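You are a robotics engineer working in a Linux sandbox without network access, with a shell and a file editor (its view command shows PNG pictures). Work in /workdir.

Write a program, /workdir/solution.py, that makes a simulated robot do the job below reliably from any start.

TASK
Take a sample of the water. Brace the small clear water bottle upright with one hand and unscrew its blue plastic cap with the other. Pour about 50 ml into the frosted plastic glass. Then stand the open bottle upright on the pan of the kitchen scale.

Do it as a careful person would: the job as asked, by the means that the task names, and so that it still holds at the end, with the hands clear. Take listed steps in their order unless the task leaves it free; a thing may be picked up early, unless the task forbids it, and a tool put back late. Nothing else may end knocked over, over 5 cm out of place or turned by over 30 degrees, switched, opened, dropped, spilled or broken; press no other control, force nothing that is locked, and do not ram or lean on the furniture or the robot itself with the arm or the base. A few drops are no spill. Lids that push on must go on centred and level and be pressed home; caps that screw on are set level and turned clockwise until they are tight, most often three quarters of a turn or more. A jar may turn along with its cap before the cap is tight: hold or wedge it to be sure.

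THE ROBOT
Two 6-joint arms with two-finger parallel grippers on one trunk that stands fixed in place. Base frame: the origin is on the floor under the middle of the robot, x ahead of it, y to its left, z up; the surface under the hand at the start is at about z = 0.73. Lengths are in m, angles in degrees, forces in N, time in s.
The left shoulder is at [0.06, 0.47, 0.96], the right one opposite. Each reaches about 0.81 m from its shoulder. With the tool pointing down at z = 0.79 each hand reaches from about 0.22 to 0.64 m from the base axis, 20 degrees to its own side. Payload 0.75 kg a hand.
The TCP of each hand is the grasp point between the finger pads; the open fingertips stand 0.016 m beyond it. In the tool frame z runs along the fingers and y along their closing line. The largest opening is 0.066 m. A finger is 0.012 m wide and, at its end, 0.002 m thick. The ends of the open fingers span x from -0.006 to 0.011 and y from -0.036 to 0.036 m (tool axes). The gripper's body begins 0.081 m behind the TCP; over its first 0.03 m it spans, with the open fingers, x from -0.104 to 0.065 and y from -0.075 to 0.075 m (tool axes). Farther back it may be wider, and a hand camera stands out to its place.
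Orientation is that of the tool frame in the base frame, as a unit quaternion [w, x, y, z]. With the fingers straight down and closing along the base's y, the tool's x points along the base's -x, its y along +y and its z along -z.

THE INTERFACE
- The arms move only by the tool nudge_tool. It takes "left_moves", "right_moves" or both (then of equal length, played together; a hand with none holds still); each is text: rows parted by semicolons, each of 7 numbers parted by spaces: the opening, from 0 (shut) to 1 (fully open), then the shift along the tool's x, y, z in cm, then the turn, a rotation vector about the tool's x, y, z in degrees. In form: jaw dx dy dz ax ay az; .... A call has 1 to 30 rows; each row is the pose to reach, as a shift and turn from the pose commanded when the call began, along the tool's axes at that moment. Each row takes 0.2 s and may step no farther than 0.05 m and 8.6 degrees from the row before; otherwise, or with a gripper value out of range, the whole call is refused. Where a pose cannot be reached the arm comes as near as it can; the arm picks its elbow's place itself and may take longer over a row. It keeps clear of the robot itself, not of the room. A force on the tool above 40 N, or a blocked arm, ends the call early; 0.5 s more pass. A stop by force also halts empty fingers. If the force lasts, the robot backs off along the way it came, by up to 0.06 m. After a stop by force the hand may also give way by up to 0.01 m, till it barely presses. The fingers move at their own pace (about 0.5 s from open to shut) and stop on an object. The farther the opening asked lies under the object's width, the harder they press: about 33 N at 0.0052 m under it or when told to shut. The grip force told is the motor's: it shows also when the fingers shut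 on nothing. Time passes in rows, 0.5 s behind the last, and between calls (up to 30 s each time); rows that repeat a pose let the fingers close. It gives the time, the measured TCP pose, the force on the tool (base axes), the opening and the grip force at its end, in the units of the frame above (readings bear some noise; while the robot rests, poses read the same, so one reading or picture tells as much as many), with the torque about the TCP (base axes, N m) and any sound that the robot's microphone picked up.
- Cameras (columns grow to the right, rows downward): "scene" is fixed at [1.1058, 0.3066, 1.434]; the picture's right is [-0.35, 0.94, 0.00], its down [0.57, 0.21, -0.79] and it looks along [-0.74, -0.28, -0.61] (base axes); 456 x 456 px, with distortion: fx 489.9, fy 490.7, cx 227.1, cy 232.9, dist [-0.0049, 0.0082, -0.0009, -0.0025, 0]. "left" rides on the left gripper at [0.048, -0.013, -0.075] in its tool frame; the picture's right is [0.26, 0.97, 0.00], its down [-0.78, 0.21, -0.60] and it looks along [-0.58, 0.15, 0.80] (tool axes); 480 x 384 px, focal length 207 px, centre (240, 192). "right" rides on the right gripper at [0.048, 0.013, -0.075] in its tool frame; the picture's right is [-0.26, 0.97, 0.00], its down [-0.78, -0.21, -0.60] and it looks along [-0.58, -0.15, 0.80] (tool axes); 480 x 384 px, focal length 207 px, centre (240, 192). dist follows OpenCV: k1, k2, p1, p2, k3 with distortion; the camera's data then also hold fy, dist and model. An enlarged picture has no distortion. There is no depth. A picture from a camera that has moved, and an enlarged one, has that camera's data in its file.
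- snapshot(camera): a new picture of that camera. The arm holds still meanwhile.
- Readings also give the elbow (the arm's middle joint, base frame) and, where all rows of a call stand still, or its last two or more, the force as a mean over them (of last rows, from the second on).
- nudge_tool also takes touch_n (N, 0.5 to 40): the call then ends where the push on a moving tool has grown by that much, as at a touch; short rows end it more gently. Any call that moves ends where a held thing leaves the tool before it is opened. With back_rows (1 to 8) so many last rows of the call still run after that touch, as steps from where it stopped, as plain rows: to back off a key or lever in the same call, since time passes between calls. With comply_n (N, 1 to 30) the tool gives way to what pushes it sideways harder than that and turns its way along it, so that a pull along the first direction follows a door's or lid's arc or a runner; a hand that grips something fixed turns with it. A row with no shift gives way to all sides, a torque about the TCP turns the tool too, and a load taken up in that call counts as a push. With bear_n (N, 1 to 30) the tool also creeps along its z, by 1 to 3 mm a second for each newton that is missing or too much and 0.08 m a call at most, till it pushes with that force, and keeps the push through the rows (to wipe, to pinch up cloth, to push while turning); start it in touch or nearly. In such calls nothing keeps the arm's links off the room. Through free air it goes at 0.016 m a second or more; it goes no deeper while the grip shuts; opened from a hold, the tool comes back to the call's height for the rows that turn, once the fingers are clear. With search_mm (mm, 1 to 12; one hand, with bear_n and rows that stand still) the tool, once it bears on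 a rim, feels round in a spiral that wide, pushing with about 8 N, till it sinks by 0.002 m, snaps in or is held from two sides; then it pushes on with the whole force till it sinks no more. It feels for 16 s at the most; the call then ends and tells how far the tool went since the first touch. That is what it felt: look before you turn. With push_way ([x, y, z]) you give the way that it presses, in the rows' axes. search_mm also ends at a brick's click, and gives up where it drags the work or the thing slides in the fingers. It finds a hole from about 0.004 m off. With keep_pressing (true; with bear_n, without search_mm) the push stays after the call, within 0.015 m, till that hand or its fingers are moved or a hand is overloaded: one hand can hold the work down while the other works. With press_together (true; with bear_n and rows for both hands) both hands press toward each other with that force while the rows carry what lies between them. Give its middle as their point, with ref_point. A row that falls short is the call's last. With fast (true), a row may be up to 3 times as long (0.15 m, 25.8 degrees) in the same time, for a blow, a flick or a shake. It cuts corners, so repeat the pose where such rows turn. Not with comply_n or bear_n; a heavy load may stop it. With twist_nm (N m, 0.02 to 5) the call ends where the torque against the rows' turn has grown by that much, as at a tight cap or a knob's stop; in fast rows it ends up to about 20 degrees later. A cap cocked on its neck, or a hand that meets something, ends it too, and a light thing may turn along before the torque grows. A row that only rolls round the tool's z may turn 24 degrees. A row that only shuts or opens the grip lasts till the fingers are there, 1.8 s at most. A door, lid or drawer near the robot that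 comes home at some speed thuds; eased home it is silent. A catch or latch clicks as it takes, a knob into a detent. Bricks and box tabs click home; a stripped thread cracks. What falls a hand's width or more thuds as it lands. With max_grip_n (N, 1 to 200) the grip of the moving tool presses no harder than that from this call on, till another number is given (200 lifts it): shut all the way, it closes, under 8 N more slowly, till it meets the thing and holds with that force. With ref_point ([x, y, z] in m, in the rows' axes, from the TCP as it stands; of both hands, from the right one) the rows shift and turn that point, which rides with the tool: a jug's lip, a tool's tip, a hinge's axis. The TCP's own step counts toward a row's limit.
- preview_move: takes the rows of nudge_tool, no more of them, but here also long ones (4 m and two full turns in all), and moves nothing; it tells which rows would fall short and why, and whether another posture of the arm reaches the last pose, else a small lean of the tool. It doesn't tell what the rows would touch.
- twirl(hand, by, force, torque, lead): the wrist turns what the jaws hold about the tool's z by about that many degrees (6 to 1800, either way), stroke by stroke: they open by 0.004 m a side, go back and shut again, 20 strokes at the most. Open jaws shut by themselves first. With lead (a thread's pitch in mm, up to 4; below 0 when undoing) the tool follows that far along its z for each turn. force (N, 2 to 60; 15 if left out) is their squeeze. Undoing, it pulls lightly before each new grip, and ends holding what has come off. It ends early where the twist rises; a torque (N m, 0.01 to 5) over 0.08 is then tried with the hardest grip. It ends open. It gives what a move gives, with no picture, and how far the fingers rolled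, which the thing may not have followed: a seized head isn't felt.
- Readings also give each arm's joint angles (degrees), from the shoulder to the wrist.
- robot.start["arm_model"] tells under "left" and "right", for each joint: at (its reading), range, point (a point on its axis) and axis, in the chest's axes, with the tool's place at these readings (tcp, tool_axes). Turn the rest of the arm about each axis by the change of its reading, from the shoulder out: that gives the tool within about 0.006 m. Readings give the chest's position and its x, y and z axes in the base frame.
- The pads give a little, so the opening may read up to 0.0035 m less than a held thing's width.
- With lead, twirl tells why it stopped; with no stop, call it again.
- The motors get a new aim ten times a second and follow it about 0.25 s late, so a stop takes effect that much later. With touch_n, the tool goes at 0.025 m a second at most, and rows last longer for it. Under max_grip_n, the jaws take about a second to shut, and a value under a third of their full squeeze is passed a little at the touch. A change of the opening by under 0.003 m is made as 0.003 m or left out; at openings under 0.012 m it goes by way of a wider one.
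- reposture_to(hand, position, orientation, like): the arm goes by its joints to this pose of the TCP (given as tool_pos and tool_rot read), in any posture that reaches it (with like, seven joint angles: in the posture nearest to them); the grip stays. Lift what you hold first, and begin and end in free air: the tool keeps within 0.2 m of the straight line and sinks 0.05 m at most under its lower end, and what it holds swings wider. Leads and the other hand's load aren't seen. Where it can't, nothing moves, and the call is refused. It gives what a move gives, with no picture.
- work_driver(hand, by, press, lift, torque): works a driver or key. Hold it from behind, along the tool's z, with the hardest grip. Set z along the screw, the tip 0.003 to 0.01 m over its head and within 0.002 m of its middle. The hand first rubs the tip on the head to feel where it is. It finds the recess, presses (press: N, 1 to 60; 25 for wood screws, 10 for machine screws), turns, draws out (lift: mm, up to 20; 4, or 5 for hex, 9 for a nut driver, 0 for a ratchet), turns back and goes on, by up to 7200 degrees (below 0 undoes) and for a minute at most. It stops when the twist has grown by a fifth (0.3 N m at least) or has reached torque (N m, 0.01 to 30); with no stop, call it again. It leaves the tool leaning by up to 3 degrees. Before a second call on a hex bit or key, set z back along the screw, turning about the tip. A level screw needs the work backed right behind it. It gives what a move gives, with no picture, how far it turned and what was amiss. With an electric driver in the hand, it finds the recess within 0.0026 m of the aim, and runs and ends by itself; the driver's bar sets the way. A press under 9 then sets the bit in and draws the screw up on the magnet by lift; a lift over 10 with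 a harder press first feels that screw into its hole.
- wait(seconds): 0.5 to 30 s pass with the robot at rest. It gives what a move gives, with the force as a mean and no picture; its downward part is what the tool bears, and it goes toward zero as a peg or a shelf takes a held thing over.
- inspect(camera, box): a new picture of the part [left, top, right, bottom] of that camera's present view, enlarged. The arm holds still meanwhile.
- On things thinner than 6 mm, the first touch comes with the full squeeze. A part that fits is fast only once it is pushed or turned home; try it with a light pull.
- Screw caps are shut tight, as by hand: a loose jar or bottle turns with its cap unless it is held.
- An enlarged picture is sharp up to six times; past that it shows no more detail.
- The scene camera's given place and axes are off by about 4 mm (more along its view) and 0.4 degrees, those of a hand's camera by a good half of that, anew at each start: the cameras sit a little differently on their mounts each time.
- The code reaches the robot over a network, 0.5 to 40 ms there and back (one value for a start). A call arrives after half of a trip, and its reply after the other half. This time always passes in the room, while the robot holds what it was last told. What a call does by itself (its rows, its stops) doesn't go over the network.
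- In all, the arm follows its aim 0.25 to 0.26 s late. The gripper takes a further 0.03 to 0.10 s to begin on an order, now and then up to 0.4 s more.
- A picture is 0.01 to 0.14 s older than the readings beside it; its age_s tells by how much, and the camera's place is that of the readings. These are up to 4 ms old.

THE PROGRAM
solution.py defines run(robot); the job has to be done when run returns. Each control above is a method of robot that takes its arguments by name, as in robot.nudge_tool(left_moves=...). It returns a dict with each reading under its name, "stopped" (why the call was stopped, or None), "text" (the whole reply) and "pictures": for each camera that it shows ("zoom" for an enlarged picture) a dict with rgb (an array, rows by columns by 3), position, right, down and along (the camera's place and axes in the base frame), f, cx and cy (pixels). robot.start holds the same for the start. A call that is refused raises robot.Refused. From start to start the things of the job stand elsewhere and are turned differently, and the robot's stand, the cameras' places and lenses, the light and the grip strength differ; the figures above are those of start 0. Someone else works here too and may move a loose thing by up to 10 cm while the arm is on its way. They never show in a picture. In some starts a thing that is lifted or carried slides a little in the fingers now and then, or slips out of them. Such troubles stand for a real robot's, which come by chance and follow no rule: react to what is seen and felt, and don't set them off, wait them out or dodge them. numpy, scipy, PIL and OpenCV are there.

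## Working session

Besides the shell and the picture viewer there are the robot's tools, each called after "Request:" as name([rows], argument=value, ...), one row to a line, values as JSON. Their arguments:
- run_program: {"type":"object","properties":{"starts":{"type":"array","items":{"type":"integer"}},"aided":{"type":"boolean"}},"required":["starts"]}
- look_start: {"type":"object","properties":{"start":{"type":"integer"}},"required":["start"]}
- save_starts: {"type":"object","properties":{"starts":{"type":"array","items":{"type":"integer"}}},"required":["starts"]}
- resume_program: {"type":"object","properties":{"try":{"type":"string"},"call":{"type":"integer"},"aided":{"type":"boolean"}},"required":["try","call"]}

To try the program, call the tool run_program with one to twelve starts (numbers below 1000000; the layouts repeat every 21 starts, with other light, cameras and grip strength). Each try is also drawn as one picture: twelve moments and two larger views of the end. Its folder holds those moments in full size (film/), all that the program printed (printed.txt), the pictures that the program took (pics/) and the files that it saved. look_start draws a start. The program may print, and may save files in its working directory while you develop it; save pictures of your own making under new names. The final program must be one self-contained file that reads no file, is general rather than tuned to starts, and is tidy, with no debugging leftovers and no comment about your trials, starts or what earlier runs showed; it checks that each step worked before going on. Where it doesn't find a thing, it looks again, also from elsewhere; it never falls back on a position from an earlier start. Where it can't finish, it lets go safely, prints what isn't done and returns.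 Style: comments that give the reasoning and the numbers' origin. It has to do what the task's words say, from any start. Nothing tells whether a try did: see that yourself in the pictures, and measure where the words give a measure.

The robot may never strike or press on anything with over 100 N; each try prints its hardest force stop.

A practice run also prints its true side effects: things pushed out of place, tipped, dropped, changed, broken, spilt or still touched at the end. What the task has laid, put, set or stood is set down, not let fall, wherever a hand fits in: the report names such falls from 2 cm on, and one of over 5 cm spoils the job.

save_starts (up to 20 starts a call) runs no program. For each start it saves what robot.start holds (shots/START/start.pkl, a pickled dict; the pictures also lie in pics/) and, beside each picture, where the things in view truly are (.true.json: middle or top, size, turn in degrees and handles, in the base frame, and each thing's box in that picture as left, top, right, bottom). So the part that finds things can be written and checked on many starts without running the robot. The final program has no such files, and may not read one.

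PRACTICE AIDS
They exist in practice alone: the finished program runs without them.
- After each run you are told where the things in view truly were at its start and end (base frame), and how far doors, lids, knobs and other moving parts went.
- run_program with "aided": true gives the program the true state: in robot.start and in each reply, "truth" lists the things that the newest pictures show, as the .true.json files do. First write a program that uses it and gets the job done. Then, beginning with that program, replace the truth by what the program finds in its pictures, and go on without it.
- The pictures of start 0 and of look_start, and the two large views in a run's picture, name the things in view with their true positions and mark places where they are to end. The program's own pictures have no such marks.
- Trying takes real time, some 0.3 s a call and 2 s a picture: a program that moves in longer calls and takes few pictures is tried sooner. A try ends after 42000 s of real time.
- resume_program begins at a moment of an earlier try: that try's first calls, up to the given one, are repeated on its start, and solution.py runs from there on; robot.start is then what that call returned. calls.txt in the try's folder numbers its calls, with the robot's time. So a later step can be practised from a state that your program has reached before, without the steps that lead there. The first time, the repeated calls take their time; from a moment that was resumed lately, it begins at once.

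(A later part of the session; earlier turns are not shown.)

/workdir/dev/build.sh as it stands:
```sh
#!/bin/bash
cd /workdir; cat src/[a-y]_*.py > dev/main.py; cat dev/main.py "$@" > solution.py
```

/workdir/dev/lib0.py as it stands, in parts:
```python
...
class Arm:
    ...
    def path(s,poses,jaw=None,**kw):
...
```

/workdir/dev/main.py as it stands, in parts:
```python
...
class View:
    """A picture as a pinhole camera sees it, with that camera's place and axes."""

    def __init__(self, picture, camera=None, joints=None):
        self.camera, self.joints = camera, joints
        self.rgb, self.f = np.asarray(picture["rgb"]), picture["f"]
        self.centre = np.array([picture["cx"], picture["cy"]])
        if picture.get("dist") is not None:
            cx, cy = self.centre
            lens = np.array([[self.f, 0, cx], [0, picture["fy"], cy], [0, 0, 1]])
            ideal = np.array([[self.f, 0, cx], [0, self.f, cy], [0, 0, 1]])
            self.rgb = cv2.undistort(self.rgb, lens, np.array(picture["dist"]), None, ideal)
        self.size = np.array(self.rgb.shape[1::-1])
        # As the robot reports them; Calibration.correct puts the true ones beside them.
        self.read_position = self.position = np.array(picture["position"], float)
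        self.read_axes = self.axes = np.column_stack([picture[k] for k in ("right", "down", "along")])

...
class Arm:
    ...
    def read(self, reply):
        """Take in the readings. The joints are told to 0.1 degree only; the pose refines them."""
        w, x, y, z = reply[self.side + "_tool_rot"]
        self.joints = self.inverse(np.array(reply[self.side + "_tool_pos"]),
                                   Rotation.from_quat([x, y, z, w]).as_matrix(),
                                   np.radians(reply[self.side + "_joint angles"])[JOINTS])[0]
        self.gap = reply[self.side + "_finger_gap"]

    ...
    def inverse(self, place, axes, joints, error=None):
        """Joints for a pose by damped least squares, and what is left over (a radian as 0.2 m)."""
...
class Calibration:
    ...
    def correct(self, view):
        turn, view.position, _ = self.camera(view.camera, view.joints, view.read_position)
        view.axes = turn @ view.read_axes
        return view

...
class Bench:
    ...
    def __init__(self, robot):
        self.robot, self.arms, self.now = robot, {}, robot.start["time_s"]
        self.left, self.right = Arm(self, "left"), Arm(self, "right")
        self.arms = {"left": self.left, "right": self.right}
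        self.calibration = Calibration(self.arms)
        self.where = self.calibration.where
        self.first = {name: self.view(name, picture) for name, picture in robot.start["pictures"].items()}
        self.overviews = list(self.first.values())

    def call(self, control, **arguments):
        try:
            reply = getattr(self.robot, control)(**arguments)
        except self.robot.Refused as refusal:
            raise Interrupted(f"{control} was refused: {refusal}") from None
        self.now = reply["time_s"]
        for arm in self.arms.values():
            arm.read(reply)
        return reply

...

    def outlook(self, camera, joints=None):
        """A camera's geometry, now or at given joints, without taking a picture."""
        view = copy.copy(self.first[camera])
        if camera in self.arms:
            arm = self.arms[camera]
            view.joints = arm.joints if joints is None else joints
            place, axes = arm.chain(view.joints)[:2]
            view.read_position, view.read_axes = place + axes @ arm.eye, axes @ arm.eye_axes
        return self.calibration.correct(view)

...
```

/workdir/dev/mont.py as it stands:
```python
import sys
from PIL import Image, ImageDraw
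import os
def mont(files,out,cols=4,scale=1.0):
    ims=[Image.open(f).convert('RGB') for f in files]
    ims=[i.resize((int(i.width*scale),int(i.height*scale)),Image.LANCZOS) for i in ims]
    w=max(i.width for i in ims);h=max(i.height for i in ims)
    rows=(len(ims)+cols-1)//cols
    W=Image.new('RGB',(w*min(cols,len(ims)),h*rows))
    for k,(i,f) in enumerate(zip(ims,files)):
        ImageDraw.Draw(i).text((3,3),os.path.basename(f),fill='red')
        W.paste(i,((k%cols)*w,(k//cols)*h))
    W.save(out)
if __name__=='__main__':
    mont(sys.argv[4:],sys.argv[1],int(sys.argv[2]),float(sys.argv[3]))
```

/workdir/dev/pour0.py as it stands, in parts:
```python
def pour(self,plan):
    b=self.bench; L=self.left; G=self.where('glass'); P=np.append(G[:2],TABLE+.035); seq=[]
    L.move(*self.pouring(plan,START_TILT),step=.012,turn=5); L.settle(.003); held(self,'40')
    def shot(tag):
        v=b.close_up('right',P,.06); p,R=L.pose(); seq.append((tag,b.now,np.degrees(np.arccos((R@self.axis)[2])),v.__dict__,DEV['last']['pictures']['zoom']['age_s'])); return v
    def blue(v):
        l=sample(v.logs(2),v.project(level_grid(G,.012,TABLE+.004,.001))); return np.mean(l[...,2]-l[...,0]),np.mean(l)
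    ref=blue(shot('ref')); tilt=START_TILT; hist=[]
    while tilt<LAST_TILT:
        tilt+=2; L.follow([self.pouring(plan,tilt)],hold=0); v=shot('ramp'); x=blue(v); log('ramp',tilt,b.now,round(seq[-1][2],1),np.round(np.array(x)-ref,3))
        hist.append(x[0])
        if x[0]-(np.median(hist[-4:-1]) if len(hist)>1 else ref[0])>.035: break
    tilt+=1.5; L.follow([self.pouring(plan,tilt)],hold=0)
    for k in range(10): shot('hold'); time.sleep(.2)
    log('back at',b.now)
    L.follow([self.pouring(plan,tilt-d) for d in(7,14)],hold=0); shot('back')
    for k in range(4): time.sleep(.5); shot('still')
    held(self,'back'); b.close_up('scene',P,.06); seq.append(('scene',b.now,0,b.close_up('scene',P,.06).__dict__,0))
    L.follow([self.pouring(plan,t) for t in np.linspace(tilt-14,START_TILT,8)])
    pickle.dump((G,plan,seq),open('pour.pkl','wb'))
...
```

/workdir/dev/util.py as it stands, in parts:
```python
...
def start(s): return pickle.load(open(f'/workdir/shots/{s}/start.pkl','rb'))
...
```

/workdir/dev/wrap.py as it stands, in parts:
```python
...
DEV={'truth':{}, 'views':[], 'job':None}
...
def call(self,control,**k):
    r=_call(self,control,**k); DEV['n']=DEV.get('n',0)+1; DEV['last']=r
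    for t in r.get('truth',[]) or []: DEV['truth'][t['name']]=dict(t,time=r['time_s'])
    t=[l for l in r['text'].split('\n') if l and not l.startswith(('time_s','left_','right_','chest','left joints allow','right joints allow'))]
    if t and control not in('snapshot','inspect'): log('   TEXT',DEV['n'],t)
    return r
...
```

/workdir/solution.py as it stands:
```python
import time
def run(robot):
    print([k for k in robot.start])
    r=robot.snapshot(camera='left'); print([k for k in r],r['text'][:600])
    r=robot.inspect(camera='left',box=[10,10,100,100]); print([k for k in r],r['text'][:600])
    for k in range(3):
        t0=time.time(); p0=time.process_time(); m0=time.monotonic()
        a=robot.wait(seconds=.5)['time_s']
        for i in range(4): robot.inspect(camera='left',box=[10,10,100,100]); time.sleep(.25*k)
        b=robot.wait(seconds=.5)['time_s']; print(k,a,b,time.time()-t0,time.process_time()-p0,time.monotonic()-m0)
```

```bash
cd /workdir; cat > dev/ed.py <<'E'
class F:
    def __init__(s,n): s.p='/workdir/src/'+n+'.py' if '/' not in n else n; s.s=open(s.p).read()
    def rep(s,a,b,n=1):
        assert s.s.count(a)==n,(a,s.s.count(a)); s.s=s.s.replace(a,b); open(s.p,'w').write(s.s); return s
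    def cut(s,a,b,new):
        i=s.s.index(a); j=s.s.index(b,i+1) if b else len(s.s); s.s=s.s[:i]+new+s.s[j:]; open(s.p,'w').write(s.s); return s
E
python - <<'E'
import sys; sys.path.insert(0,'dev')
from ed import F
f=F('e_bench')
f.rep('''        self.robot, self.arms, self.now = robot, {}, robot.start["time_s"]
''','''        self.robot, self.clock = robot, robot.start["time_s"] - time.process_time()
''')
f.cut('''        self.now = reply["time_s"]''','    def outlook','''        self.clock += 0.02  # a middling trip over the network; pictures come without the time
        if "time_s" in reply:
            self.clock = reply["time_s"] - time.process_time()
            for arm in self.arms.values():
                arm.read(reply)
        return reply

    @property
    def now(self):
        """The room's time, which runs on while the program computes."""
        return self.clock + time.process_time()

    def pause(self, seconds):
        time.sleep(seconds)
        self.clock += seconds

    def view(self, camera, picture):
        view = View(picture, camera)
        if camera in self.arms:  # the arm may have crept since its last reading
            arm = self.arms[camera]
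            axes = view.read_axes @ arm.eye_axes.T
            view.joints = arm.inverse(view.read_position - axes @ arm.eye, axes, arm.joints)[0]
        return self.calibration.correct(view)

''')
f=F('b_see')
f.rep('''    def __init__(self, picture, camera=None, joints=None):
        self.camera, self.joints = camera, joints
''','''    def __init__(self, picture, camera=None):
        self.camera, self.joints, self.age = camera, None, picture.get("age_s", 0.0)
''')
f=F('/workdir/dev/wrap.py'); f.rep('''DEV['last']=r
    for t in r.get('truth',[]) or []: DEV['truth'][t['name']]=dict(t,time=r['time_s'])''','''
    if 'time_s' in r: DEV['last']=r
    for t in r.get('truth',[]) or []: DEV['truth'][t['name']]=dict(t,time=round(self.now,1))''')
f=F('/workdir/dev/pour0.py'); f.rep("DEV['last']['pictures']['zoom']['age_s']","v.age").rep("time.sleep(","b.pause(",2)
E
dev/build.sh dev/wrap.py dev/pour0.py
```

```text
(no output)
```

Request:
run_program(starts=[8,0], aided=true)

```text
start 8: the program ran to its end; ended at 116 s after 118 calls; force stops 0; side effects: none; picture: runs/015_start8/film.png
truly, at the start (base frame, m): still water bottle middle [0.37, -0.118, 0.826], turned -98.0 degrees; frosted plastic glass middle [0.464, 0.132, 0.763], turned 48.0 degrees; kitchen scale pan top [0.61, 0.118, 0.748], turned 0.0 degrees; bottle cap middle [0.37, -0.118, 0.918], turned -98.0 degrees; plastic spoon middle [0.267, -0.446, 0.785], turned -149.0 degrees; large plastic mug middle [0.251, -0.439, 0.773], turned 120.0 degrees
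truly, at the end (base frame, m): still water bottle middle [0.37, -0.118, 0.826], turned -98.0 degrees; frosted plastic glass middle [0.464, 0.132, 0.763], turned 48.0 degrees; kitchen scale pan top [0.61, 0.118, 0.748], turned 0.0 degrees; bottle cap middle [0.37, -0.118, 0.918], turned -98.0 degrees; plastic spoon middle [0.267, -0.446, 0.785], turned -149.0 degrees; large plastic mug middle [0.251, -0.439, 0.773], turned 120.0 degrees; steel nail middle [0.308, -0.663, 0.835], turned -97.0 degrees; kitchen scale middle [0.61, 0.1, 0.739], turned 0.0 degrees; tape measure middle [0.501, -0.678, 0.747], turned -143.0 degrees; tape lock slider middle [0.469, -0.697, 0.747], slid to 0.0 (shut 0.0, open 0.007); polystyrene foam block middle [0.3, -0.752, 0.776], turned -97.0 degrees; kitchen scale tare button middle [0.665, 0.014, 0.749], slid to -0.0 (shut 0.0, open 0.002)
truly, parts that move: tape lock slider slides from 0 (shut) to 7 (open) mm: 0 at the start, 0 to 0 on the way, 0 at the end; kitchen scale tare button slides from 0 (shut) to 2 (open) mm: -0 at the start, -0 to -0 on the way, -0 at the end; measuring tape hook slides from 0 (shut) to 45 (open) mm: -0 at the start, -0 to -0 on the way, -0 at the end
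not done: the left hand got no hold of the bottle

start 0: the program ran to its end; ended at 159 s after 148 calls; force stops 0; side effects: none; picture: runs/015_start0/film.png
truly, at the start (base frame, m): still water bottle middle [0.479, -0.165, 0.826], turned -103.0 degrees; frosted plastic glass middle [0.501, 0.269, 0.763], turned -34.0 degrees; kitchen scale pan top [0.66, 0.118, 0.748], turned 0.0 degrees; bottle cap middle [0.479, -0.165, 0.918], turned -103.0 degrees; plastic spoon middle [0.317, -0.446, 0.785], turned -149.0 degrees; large plastic mug middle [0.301, -0.44, 0.773], turned 120.0 degrees; kitchen scale middle [0.66, 0.1, 0.739], turned 0.0 degrees; wooden cube middle [0.605, 0.345, 0.75], turned -78.0 degrees
truly, at the end (base frame, m): still water bottle middle [0.447, -0.128, 0.826], turned -97.0 degrees; frosted plastic glass middle [0.501, 0.269, 0.763], turned -34.0 degrees; kitchen scale pan top [0.66, 0.118, 0.748], turned 0.0 degrees; bottle cap middle [0.447, -0.128, 0.918], turned -97.0 degrees; plastic spoon middle [0.317, -0.446, 0.785], turned -149.0 degrees; large plastic mug middle [0.301, -0.44, 0.773], turned 120.0 degrees; steel nail middle [0.357, -0.664, 0.835], turned -97.0 degrees; steel nail middle [0.353, -0.708, 0.835], turned -97.0 degrees; kitchen scale middle [0.66, 0.1, 0.739], turned 0.0 degrees; polystyrene foam block middle [0.349, -0.752, 0.776], turned -97.0 degrees; kitchen scale tare button middle [0.715, 0.014, 0.749], slid to -0.0 (shut 0.0, open 0.002); tape lock slider middle [0.519, -0.698, 0.747], slid to 0.0 (shut 0.0, open 0.007); tape measure middle [0.551, -0.679, 0.747], turned -143.0 degrees
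truly, parts that move: tape lock slider slides from 0 (shut) to 7 (open) mm: 0 at the start, 0 to 0 on the way, 0 at the end; kitchen scale tare button slides from 0 (shut) to 2 (open) mm: -0 at the start, -0 to -0 on the way, -0 at the end; measuring tape hook slides from 0 (shut) to 45 (open) mm: -0 at the start, -0 to -0 on the way, -0 at the end
not done: the left hand got no hold of the bottle
```

```bash
cd /workdir; head -90 runs/015_start0/log.txt | cut -c1-210; ls runs/015_start0/pics/*.png | tail -22 | xargs -n1 basename | tr '\n' ' '
```

```text
#1 t=0.1 sight scene cap True NEW miss 0.1 err [4.8 8.4 0. ]
#2 t=0.3 sight scene glass True NEW miss 0.4 err [ 0.8  4.  -0.1]
#3 t=1.1 sight scene scale True NEW miss 0.0 err [ 0.  4. -0.]
#4 t=1.8   l.swing at [ 337.  110. 1027.] off [-0.   0.3  0. ] dq [ 0.   0.  -0.  -0.1  0.1  0.1] sag [ 0.  -1.2  0.   0.   0.   0. ] gap 0.066 F [2.9, -2.7, 0.2] q [52. 20. 70.  0. 92. 52.]
#5 t=5.3   l.glide at [ 353.  418. 1053.] off [-2.   0.2  2.6] dq [ 0.1 -0.7  0.2 -0.2  0.1  0.2] sag [-0.1 -0.6 -0.2  0.  -0.  -0.2] gap 0.066 F [14.6, -4.2, 6.8] q [ 10. -12. 104.  -0.  87.   0.]
#7 t=6.0   r.swing at [ 369. -196. 1028.] off [0. 0. 0.] dq [0. 0. 0. 0. 0. 0.] sag [ 0.  -1.2  0.   0.   0.   0. ] gap 0.066 F [6.4, 6.0, 4.2] q [42. 11. 82.  0. 88. 41.]
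#8 t=8.8   r.glide at [ 353. -418. 1052.] off [-2.1 -0.1  2.3] dq [ 0.1 -0.7  0.3 -0.  -0.   0.3] sag [-0.1 -0.6 -0.2  0.   0.  -0.2] gap 0.066 F [13.3, 3.1, 6.0] q [ 10. -12. 104.  -0.  87.   0.]
#10 t=8.9 >> survey left 4
#12 t=18.2   l.glide at [ 421.   -9. 1021.] off [ 0.8  0.4 -8.6] dq [-0.1  0.7  0.2 -0.   0.1  0.1] sag [-0.  -1.2 -0.3  0.  -0.1 -0.2] gap 0.066 F [-16.1, 22.4, -9.8] q [  53.   35.   49.   -0.   72. -135.]
#14 t=18.3 sight scene cap True  miss 0.9 err [ 6.6 10.4  0.2]
#15 t=18.4 sight left cap True  miss 0.1 err [6.3 8.2 0.2]
#17 t=27.8   l.glide at [ 554.  353. 1024.] off [ 0.5 -0.3 -4.6] dq [ 0.   0.5  0.1 -0.  -0.  -0.2] sag [-0.1 -1.6 -0.3  0.  -0.1 -0.1] gap 0.066 F [2.9, -1.8, -6.0] q [ 14.  34.  47.  -0. 100. 135.]
#19 t=27.9 sight scene glass True  miss 0.4 err [ 1.9  3.1 -0.2]
#20 t=28.0 sight left glass True  miss 0.4 err [-1.1  3.  -0.4]
#22 t=35.9   l.glide at [ 553.  352. 1032.] off [-0.3  0.9  2.7] dq [-0.2 -0.4  0.1  0.3 -0.1 -0.1] sag [ 0.1 -1.3 -0.4 -0.2 -0.  -0. ] gap 0.066 F [8.3, -3.2, -1.1] q [ 14.  33.  47.   0. 100. -90.]
#24 t=36.0 sight scene cap True  miss 1.0 err [4.5 8.2 0.5]
#25 t=36.1 sight left cap True  miss 0.5 err [1.9 7.9 0.4]
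#26 t=36.2 sight scene glass True  miss 0.2 err [-2.5  4.3 -0.5]
#27 t=36.3 sight left glass True  miss 0.2 err [-2.6  4.  -0.5]
#28 t=39.7   l.glide at [ 315.  140. 1031.] off [1.8 0.2 0.9] dq [-0.   0.2 -0.4 -0.4  0.2 -0.2] sag [ 0.1 -1.4 -0.1  0.1 -0.2  0.1] gap 0.066 F [13.2, -16.9, 6.3] q [53. 12. 80. -0. 88. -0.]
#30 t=39.8 sight scene glass True  miss 0.2 err [-2.7  4.1 -0.5]
#31 t=39.9 sight left glass True  miss 0.2 err [-1.7  4.  -0.4]
#32 t=43.4   l.glide at [ 354.  418. 1054.] off [-1.5 -0.1  3.8] dq [ 0.2 -0.8  0.1 -0.1 -0.1  0.2] sag [-0.  -0.7 -0.2  0.2 -0.1 -0. ] gap 0.066 F [14.7, -3.9, 6.5] q [ 11. -12. 104.  -1.  86.   0.]
#32 t=43.4 << survey None bottle [0.479, -0.165, 0.826] -103.0 0 @ 43.4
#32 t=43.4 >> survey right 3
#33 t=47.1   r.glide at [ 465. -162. 1023.] off [-0.4 -0.9 -6.9] dq [-0.   0.4  0.7 -0.1 -0.2 -0.1] sag [-0.  -0.9 -0.8  0.   0.2 -0.1] gap 0.066 F [-23.0, -18.0, -11.8] q [ 37.  34.  47.  -0. 100. -45.]
#35 t=47.3 sight scene cap True  miss 1.2 err [3.2 8.8 0.5]
#36 t=47.3 sight right cap True  miss 0.1 err [2.2 8.1 0.4]
#37 t=47.4 sight scene glass True  miss 0.3 err [-2.   4.2 -0.5]
#38 t=47.5 sight right glass True  miss 0.3 err [-2.3  1.3 -0.2]
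#39 t=50.8   r.glide at [ 295.  -82. 1032.] off [1.4 0.9 2.2] dq [-0.2  0.2 -0.6  0.2  0.4 -0.3] sag [ 0.1 -1.1 -0.3  0.  -0.1  0.1] gap 0.066 F [11.0, 14.0, 5.4] q [59.  2. 96.  0. 56. -0.]
#41 t=51.0 sight scene cap True  miss 1.2 err [0.8 4.8 0.1]
#42 t=51.1 sight right cap True  miss 0.5 err [-1.6  3.7 -0.2]
#43 t=51.1 sight scene glass True  miss 0.3 err [-3.4  1.  -0.2]
#44 t=51.3 sight right glass True  miss 0.7 err [-3.5  0.6 -0.2]
#45 t=56.1   r.glide at [ 416. -196. 1032.] off [-1.1 -0.1  1.5] dq [ 0.1 -0.4  0.3 -0.  -0.2  0.2] sag [ 0.  -0.8 -0.5  0.   0.  -0.1] gap 0.066 F [3.3, 3.9, -2.8] q [  37.    2.   97.   -0.   56. -135.]
#47 t=56.3 sight scene cap True  miss 1.5 err [-1.5  3.6 -0.1]
#48 t=56.4 sight right cap True  miss 0.4 err [-1.4  3.6 -0.2]
#49 t=56.5 sight scene glass True  miss 0.3 err [-3.6  0.8 -0.2]
#50 t=56.6 sight right glass True  miss 0.7 err [-3.6  0.9 -0.2]
#51 t=61.4   r.glide at [ 356. -417. 1052.] off [0.6 1.  2.4] dq [ 0.2 -0.2 -0.3 -0.1  0.   0.2] sag [-0.2 -0.6 -0.3  0.1 -0.  -0.2] gap 0.066 F [13.3, 3.1, 5.2] q [  8. -12. 105.   3.  86.   0.]
#51 t=61.4 << survey None bottle [0.479, -0.165, 0.826] -103.0 0 @ 61.4
#51 t=61.5 >> work_spot
#51 t=61.5 << work_spot [ 0.445 -0.125  0.918] bottle [0.479, -0.165, 0.826] -103.0 0 @ 61.4
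#51 t=61.5 >> move_bottle [ 0.445 -0.125  0.918]
#51 t=61.5 >> take_cap 90 0 25
#52 t=65.2   r.glide at [ 478. -162. 1011.] off [ 1.  -0.9 -6.7] dq [-0.3  0.5  0.4  0.4 -0.2 -0.2] sag [ 0.  -1.  -0.6 -0.2  0.2  0. ] gap 0.066 F [-23.5, -17.2, -11.1] q [35. 35. 48.  3. 97. -0.]
#53 t=66.2   r.move at [ 478. -162. 1018.] off [ 0.5 -0.5 -0.7] dq [ 0.1  0.6 -0.9 -0.4  0.8 -0. ] sag [-0.  -1.5  0.1  0.2 -0.5  0. ] gap 0.066 F [0.8, 0.7, -3.7] q [35. 35. 47.  3. 98. -0.]
#56 t=69.0   r.settle at [ 476. -160. 1022.] off [-1.6  0.9  3.3] dq [ 0.1 -0.3 -0.2  0.3  0.3 -0.1] sag [-0.  -1.4 -0.3 -0.2 -0.2 -0.1] gap 0.066 F [-24.3, -16.7, -11.1] q [35. 34. 47.  3. 97. -0.]
#57 t=69.1 sight right cap True  miss 0.5 err [-1.8  3.6 -0.2]
#58 t=70.8   r.move at [ 478. -162.  962.] off [ 0.8 -0.5 -3.1] dq [ 0.   0.2  0.2 -0.3 -0.3 -0.5] sag [-0.  -1.6 -0.5  0.   0.1  0.3] gap 0.066 F [23.8, 16.3, 4.6] q [35. 34. 59.  3. 86. -0.]
#59 t=71.7   r.settle at [ 478. -162.  963.] off [ 0.4 -0.5 -1.6] dq [-0.   0.2 -0.  -0.2  0.   0.3] sag [-0.  -1.7 -0.5  0.2  0.1 -0. ] gap 0.066 F [0.2, -0.1, -8.2] q [35. 34. 59.  3. 86.  0.]
#60 t=71.8 sight right cap True  miss 0.2 err [-1.9  3.6 -0.2]
#61 t=73.3   r.move at [ 476. -160.  933.] off [-0.6  1.2  4. ] dq [ 0.1 -0.7  0.4  0.2 -0.4  0.1] sag [-0.  -1.2 -0.7  0.   0.4 -0.1] gap 0.066 F [5.8, 3.5, 6.5] q [35. 34. 65.  3. 79.  0.]
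#62 t=74.2   r.settle at [ 477. -162.  929.] off [-0.  -0.6  0.2] dq [ 0.1  0.2 -0.4 -0.3  0.6  0. ] sag [-0.  -1.4 -0.4  0.2 -0.1 -0.1] gap 0.066 F [-20.1, -14.7, -4.2] q [35. 35. 64.  3. 81.  0.]
#63 t=74.3 sight right cap True  miss 0.6 err [-2.1  3.5 -0.1]
#64 t=75.2   r.move at [ 477. -161.  926.] off [ 0.2  0.8 -2.8] dq [ 0.   0.4 -0.2  0.  -0.  -0.1] sag [-0.  -1.7 -0.3  0.2 -0.1 -0. ] gap 0.066 F [21.7, 14.9, 2.0] q [35. 35. 65.  3. 80. -0.]
#66 t=77.0   r.settle at [ 476. -161.  930.] off [-0.8  0.4  0.7] dq [ 0.1 -0.3  0.5 -0.  -0.4 -0.1] sag [-0.  -1.6 -0.5  0.   0.2  0.2] gap 0.066 F [21.6, 14.6, 1.9] q [35. 34. 65.  3. 79. -0.]
#67 t=79.1   r.grip at [ 476. -162.  932.] off [-0.7 -0.2  3.3] dq [ 0.1 -0.4  0.  -0.1  0.2  0.4] sag [-0.  -1.3 -0.5  0.   0.1 -0.1] gap 0.0296 F [-13.7, -8.5, 0.7] q [35. 34. 65.  3. 80.  0.]
#67 t=79.1 << take_cap True bottle [0.479, -0.165, 0.826] -103.0 0 @ 79.1
#68 t=80.5   r.move at [ 476. -162.  941.] off [-0.9 -0.5 -0.6] dq [ 0.   0.1  0.  -0.1  0.3 -0.4] sag [-0.  -1.3 -0.5  0.  -0.1  0.2] gap 0.0296 F [-3.2, -2.1, -7.6] q [35. 34. 63.  3. 82. -0.]
#68 t=80.5   r.settle at [ 476. -162.  941.] off [-0.9 -0.5 -0.6] dq [ 0.   0.1  0.  -0.1  0.3 -0.4] sag [-0.  -1.3 -0.5  0.  -0.1  0.2] gap 0.0296 F [-3.2, -2.1, -7.6] q [35. 34. 63.  3. 82. -0.]
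#69 t=82.2   r.move at [ 447. -125.  939.] off [ 1.7  0.2 -3.4] dq [-0.1  0.5 -0.2 -0.  -0.2  0. ] sag [ 0.1 -1.7 -0.4  0.   0.   0.1] gap 0.0296 F [19.0, 14.9, -0.7] q [40. 34. 64.  3. 81. -0.]
#70 t=83.7   r.move at [ 445. -124.  932.] off [0.2 0.9 4.6] dq [ 0.  -0.3 -0.3  0.   0.2  0.1] sag [ 0.  -1.5 -0.1  0.  -0.1  0.1] gap 0.0296 F [10.3, 8.7, 12.6] q [41. 34. 66.  3. 79. -0.]
#76 t=89.2   r.settle at [ 447. -124.  932.] off [2.  1.5 4.5] dq [ 0.  -0.5 -0.  -0.1 -0.6 -0.1] sag [-0.1  0.8  0.3  0.1 -0.3 -0. ] gap 0.0296 F [4.9, 5.3, 26.1] q [41. 33. 66.  3. 78. -0.]
#77 t=90.7   r.release at [ 444. -128.  906.] off [ -0.9  -3.3 -20.8] dq [-0.2  2.   0.5 -0.1 -0.3  0. ] sag [ 0.  -0.9 -0.1  0.1 -0.1 -0. ] gap 0.0656 F [3.3, 3.2, 4.1] q [40. 36. 66.  3. 79. -0.]
#78 t=92.6   r.move at [ 443. -126.  978.] off [-1.8 -0.8 -8.6] dq [ 0.1  0.7  0.5 -0.1  0.1  0.3] sag [-0.1 -1.4 -0.5  0.1 -0.2 -0.2] gap 0.0656 F [-3.6, -2.7, -9.1] q [41. 34. 57.  3. 90.  0.]
#79 t=92.7 sight right cap True  miss 0.1 err [-2.6  3.1  0.1]
#79 t=92.7 << move_bottle None bottle [0.447, -0.128, 0.826] -97.0 0 @ 92.6
#80 t=93.8   r.move at [ 444. -125. 1032.] off [-0.8 -0.2  1.5] dq [ 0.1 -0.6  0.7 -0.2 -0.5 -0.3] sag [-0.1 -1.  -1.1  0.1  0.2  0. ] gap 0.0656 F [-21.5, -19.5, -12.2] q [41. 34. 47.  3. 98. -1.]
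#81 t=97.5   r.glide at [ 357. -417. 1057.] off [2.  0.4 6.7] dq [-0.2 -0.3 -1.   0.3  0.3  0.1] sag [ 0.1 -0.7 -0.3 -0.1 -0.  -0.1] gap 0.0656 F [13.3, 3.0, 5.9] q [  8. -12. 104.   3.  86.   0.]
#81 t=97.5 >> locate cap (<<run_path>.Arm object at 0x7fb3202a8a50>,)
#82 t=97.6 sight scene cap True  miss 1.0 err [-2.4  3.2  0. ]
#82 t=97.6 << locate None bottle [0.447, -0.128, 0.826] -97.0 0 @ 97.5
#82 t=97.6 >> locate glass (<<run_path>.Arm object at 0x7fb3202a8a50>,)
#83 t=97.7 sight scene glass True  miss 0.3 err [-4.   0.9 -0.2]
#83 t=97.7 << locate None bottle [0.447, -0.128, 0.826] -97.0 0 @ 97.6
#83 t=97.7 >> grip_bottle -57.109978440460765
#84 t=100.8   l.swing at [ 464.  251. 1066.] off [0.3 1.1 6.3] dq [-0.1 -0.7 -0.4 -0.   0.7 -0. ] sag [-0.  -0.7 -0.2  0.2 -0.1 -0. ] gap 0.066 F [2.6, -1.6, 7.1] q [ 29.  -7. 134.  -1. -34.   1.]
#85 t=103.3   l.glide at [ 371.   -9. 1027.] off [-0.4  2.6 -8.2] dq [-0.1  0.3  0.8  0.3 -0.3  0. ] sag [ 0.  -1.  -0.9  0.2  0.2 -0. ] gap 0.066 F [-7.1, 13.5, 0.4] q [ 57.  15. 113.  -1. -33.   1.]
#86 t=104.8   l.move at [372. -13. 956.] off [ 0.7 -2.   1.5] dq [ 0.1  0.1 -0.5  0.   0.2 -0.1] sag [-0.  -1.1 -0.5  0.1  0.  -0. ] gap 0.066 F [2.2, -3.5, 6.0] q [ 57.  26. 114.  -1. -46.   1.]
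#86 t=104.8   l.settle at [372. -13. 956.] off [ 0.7 -2.   1.5] dq [ 0.1  0.1 -0.5  0.   0.2 -0.1] sag [-0.  -1.1 -0.5  0.1  0.  -0. ] gap 0.066 F [2.2, -3.5, 6.0] q [ 57.  26. 114.  -1. -46.   1.]
#87 t=104.9 sight scene glass True  miss 0.3 err [-4.1  1.  -0.3]
#88 t=105.0 sight left cap True  miss 0.4 err [-2.4  2.4 -0.2]
#89 t=107.2   l.move at [398. -54. 833.] off [-0.3  0.7 -1.9] dq [-0.   0.1  0.1 -0.   0.   0.2] sag [ 0.  -1.2 -0.6  0.1 -0.  -0. ] gap 0.066 F [-7.3, 11.3, 9.7] q [ 58.  50.  98.  -1. -54.   1.]
#93 t=110.8   l.settle at [399. -54. 834.] off [ 0.2  0.1 -0.9] dq [ 0.1  0.1 -0.1  0.5  0.1  0.2] sag [ 0.  -1.4 -0.2 -0.2 -0.1 -0.1] gap 0.066 F [6.7, -9.1, -10.7] q [ 58.  50.  98.  -0. -54.   1.]
#94 t=110.9 sight left cap False
#95 t=113.4   l.move at [ 371.   -9. 1036.] off [ 0.3  0.7 -0.4] dq [-0.1 -0.1  0.1 -0.2  0.2 -0.2] sag [ 0.1 -1.3 -0.3 -0.1 -0.2  0.1] gap 0.066 F [8.2, -13.3, -6.3] q [ 57.  15. 112.  -1. -33.   1.]
#95 t=113.4 << grip_bottle False bottle [0.447, -0.128, 0.826] -97.0 0 @ 113.4
#95 t=113.4 >> locate cap (<<run_path>.Arm object at 0x7fb3202a8a50>,)
103_zoom.png 110_zoom.png 112_zoom.png 113_zoom.png 117_zoom.png 118_zoom.png 127_zoom.png 129_zoom.png 130_zoom.png 135_zoom.png 136_zoom.png 140_zoom.png 142_zoom.png 143_zoom.png 147_zoom.png 148_zoom.png 157_zoom.png 159_zoom.png 160_zoom.png 165_zoom.png 166_zoom.png 169_zoom.png 
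```

```bash
cd /workdir; python dev/mont.py dev/v.png 4 0.9 runs/015_start0/pics/{113,118,136}_zoom.png $(ls runs/015_start8/pics/*_zoom.png | tail -1)
```

```text
(no output)
```

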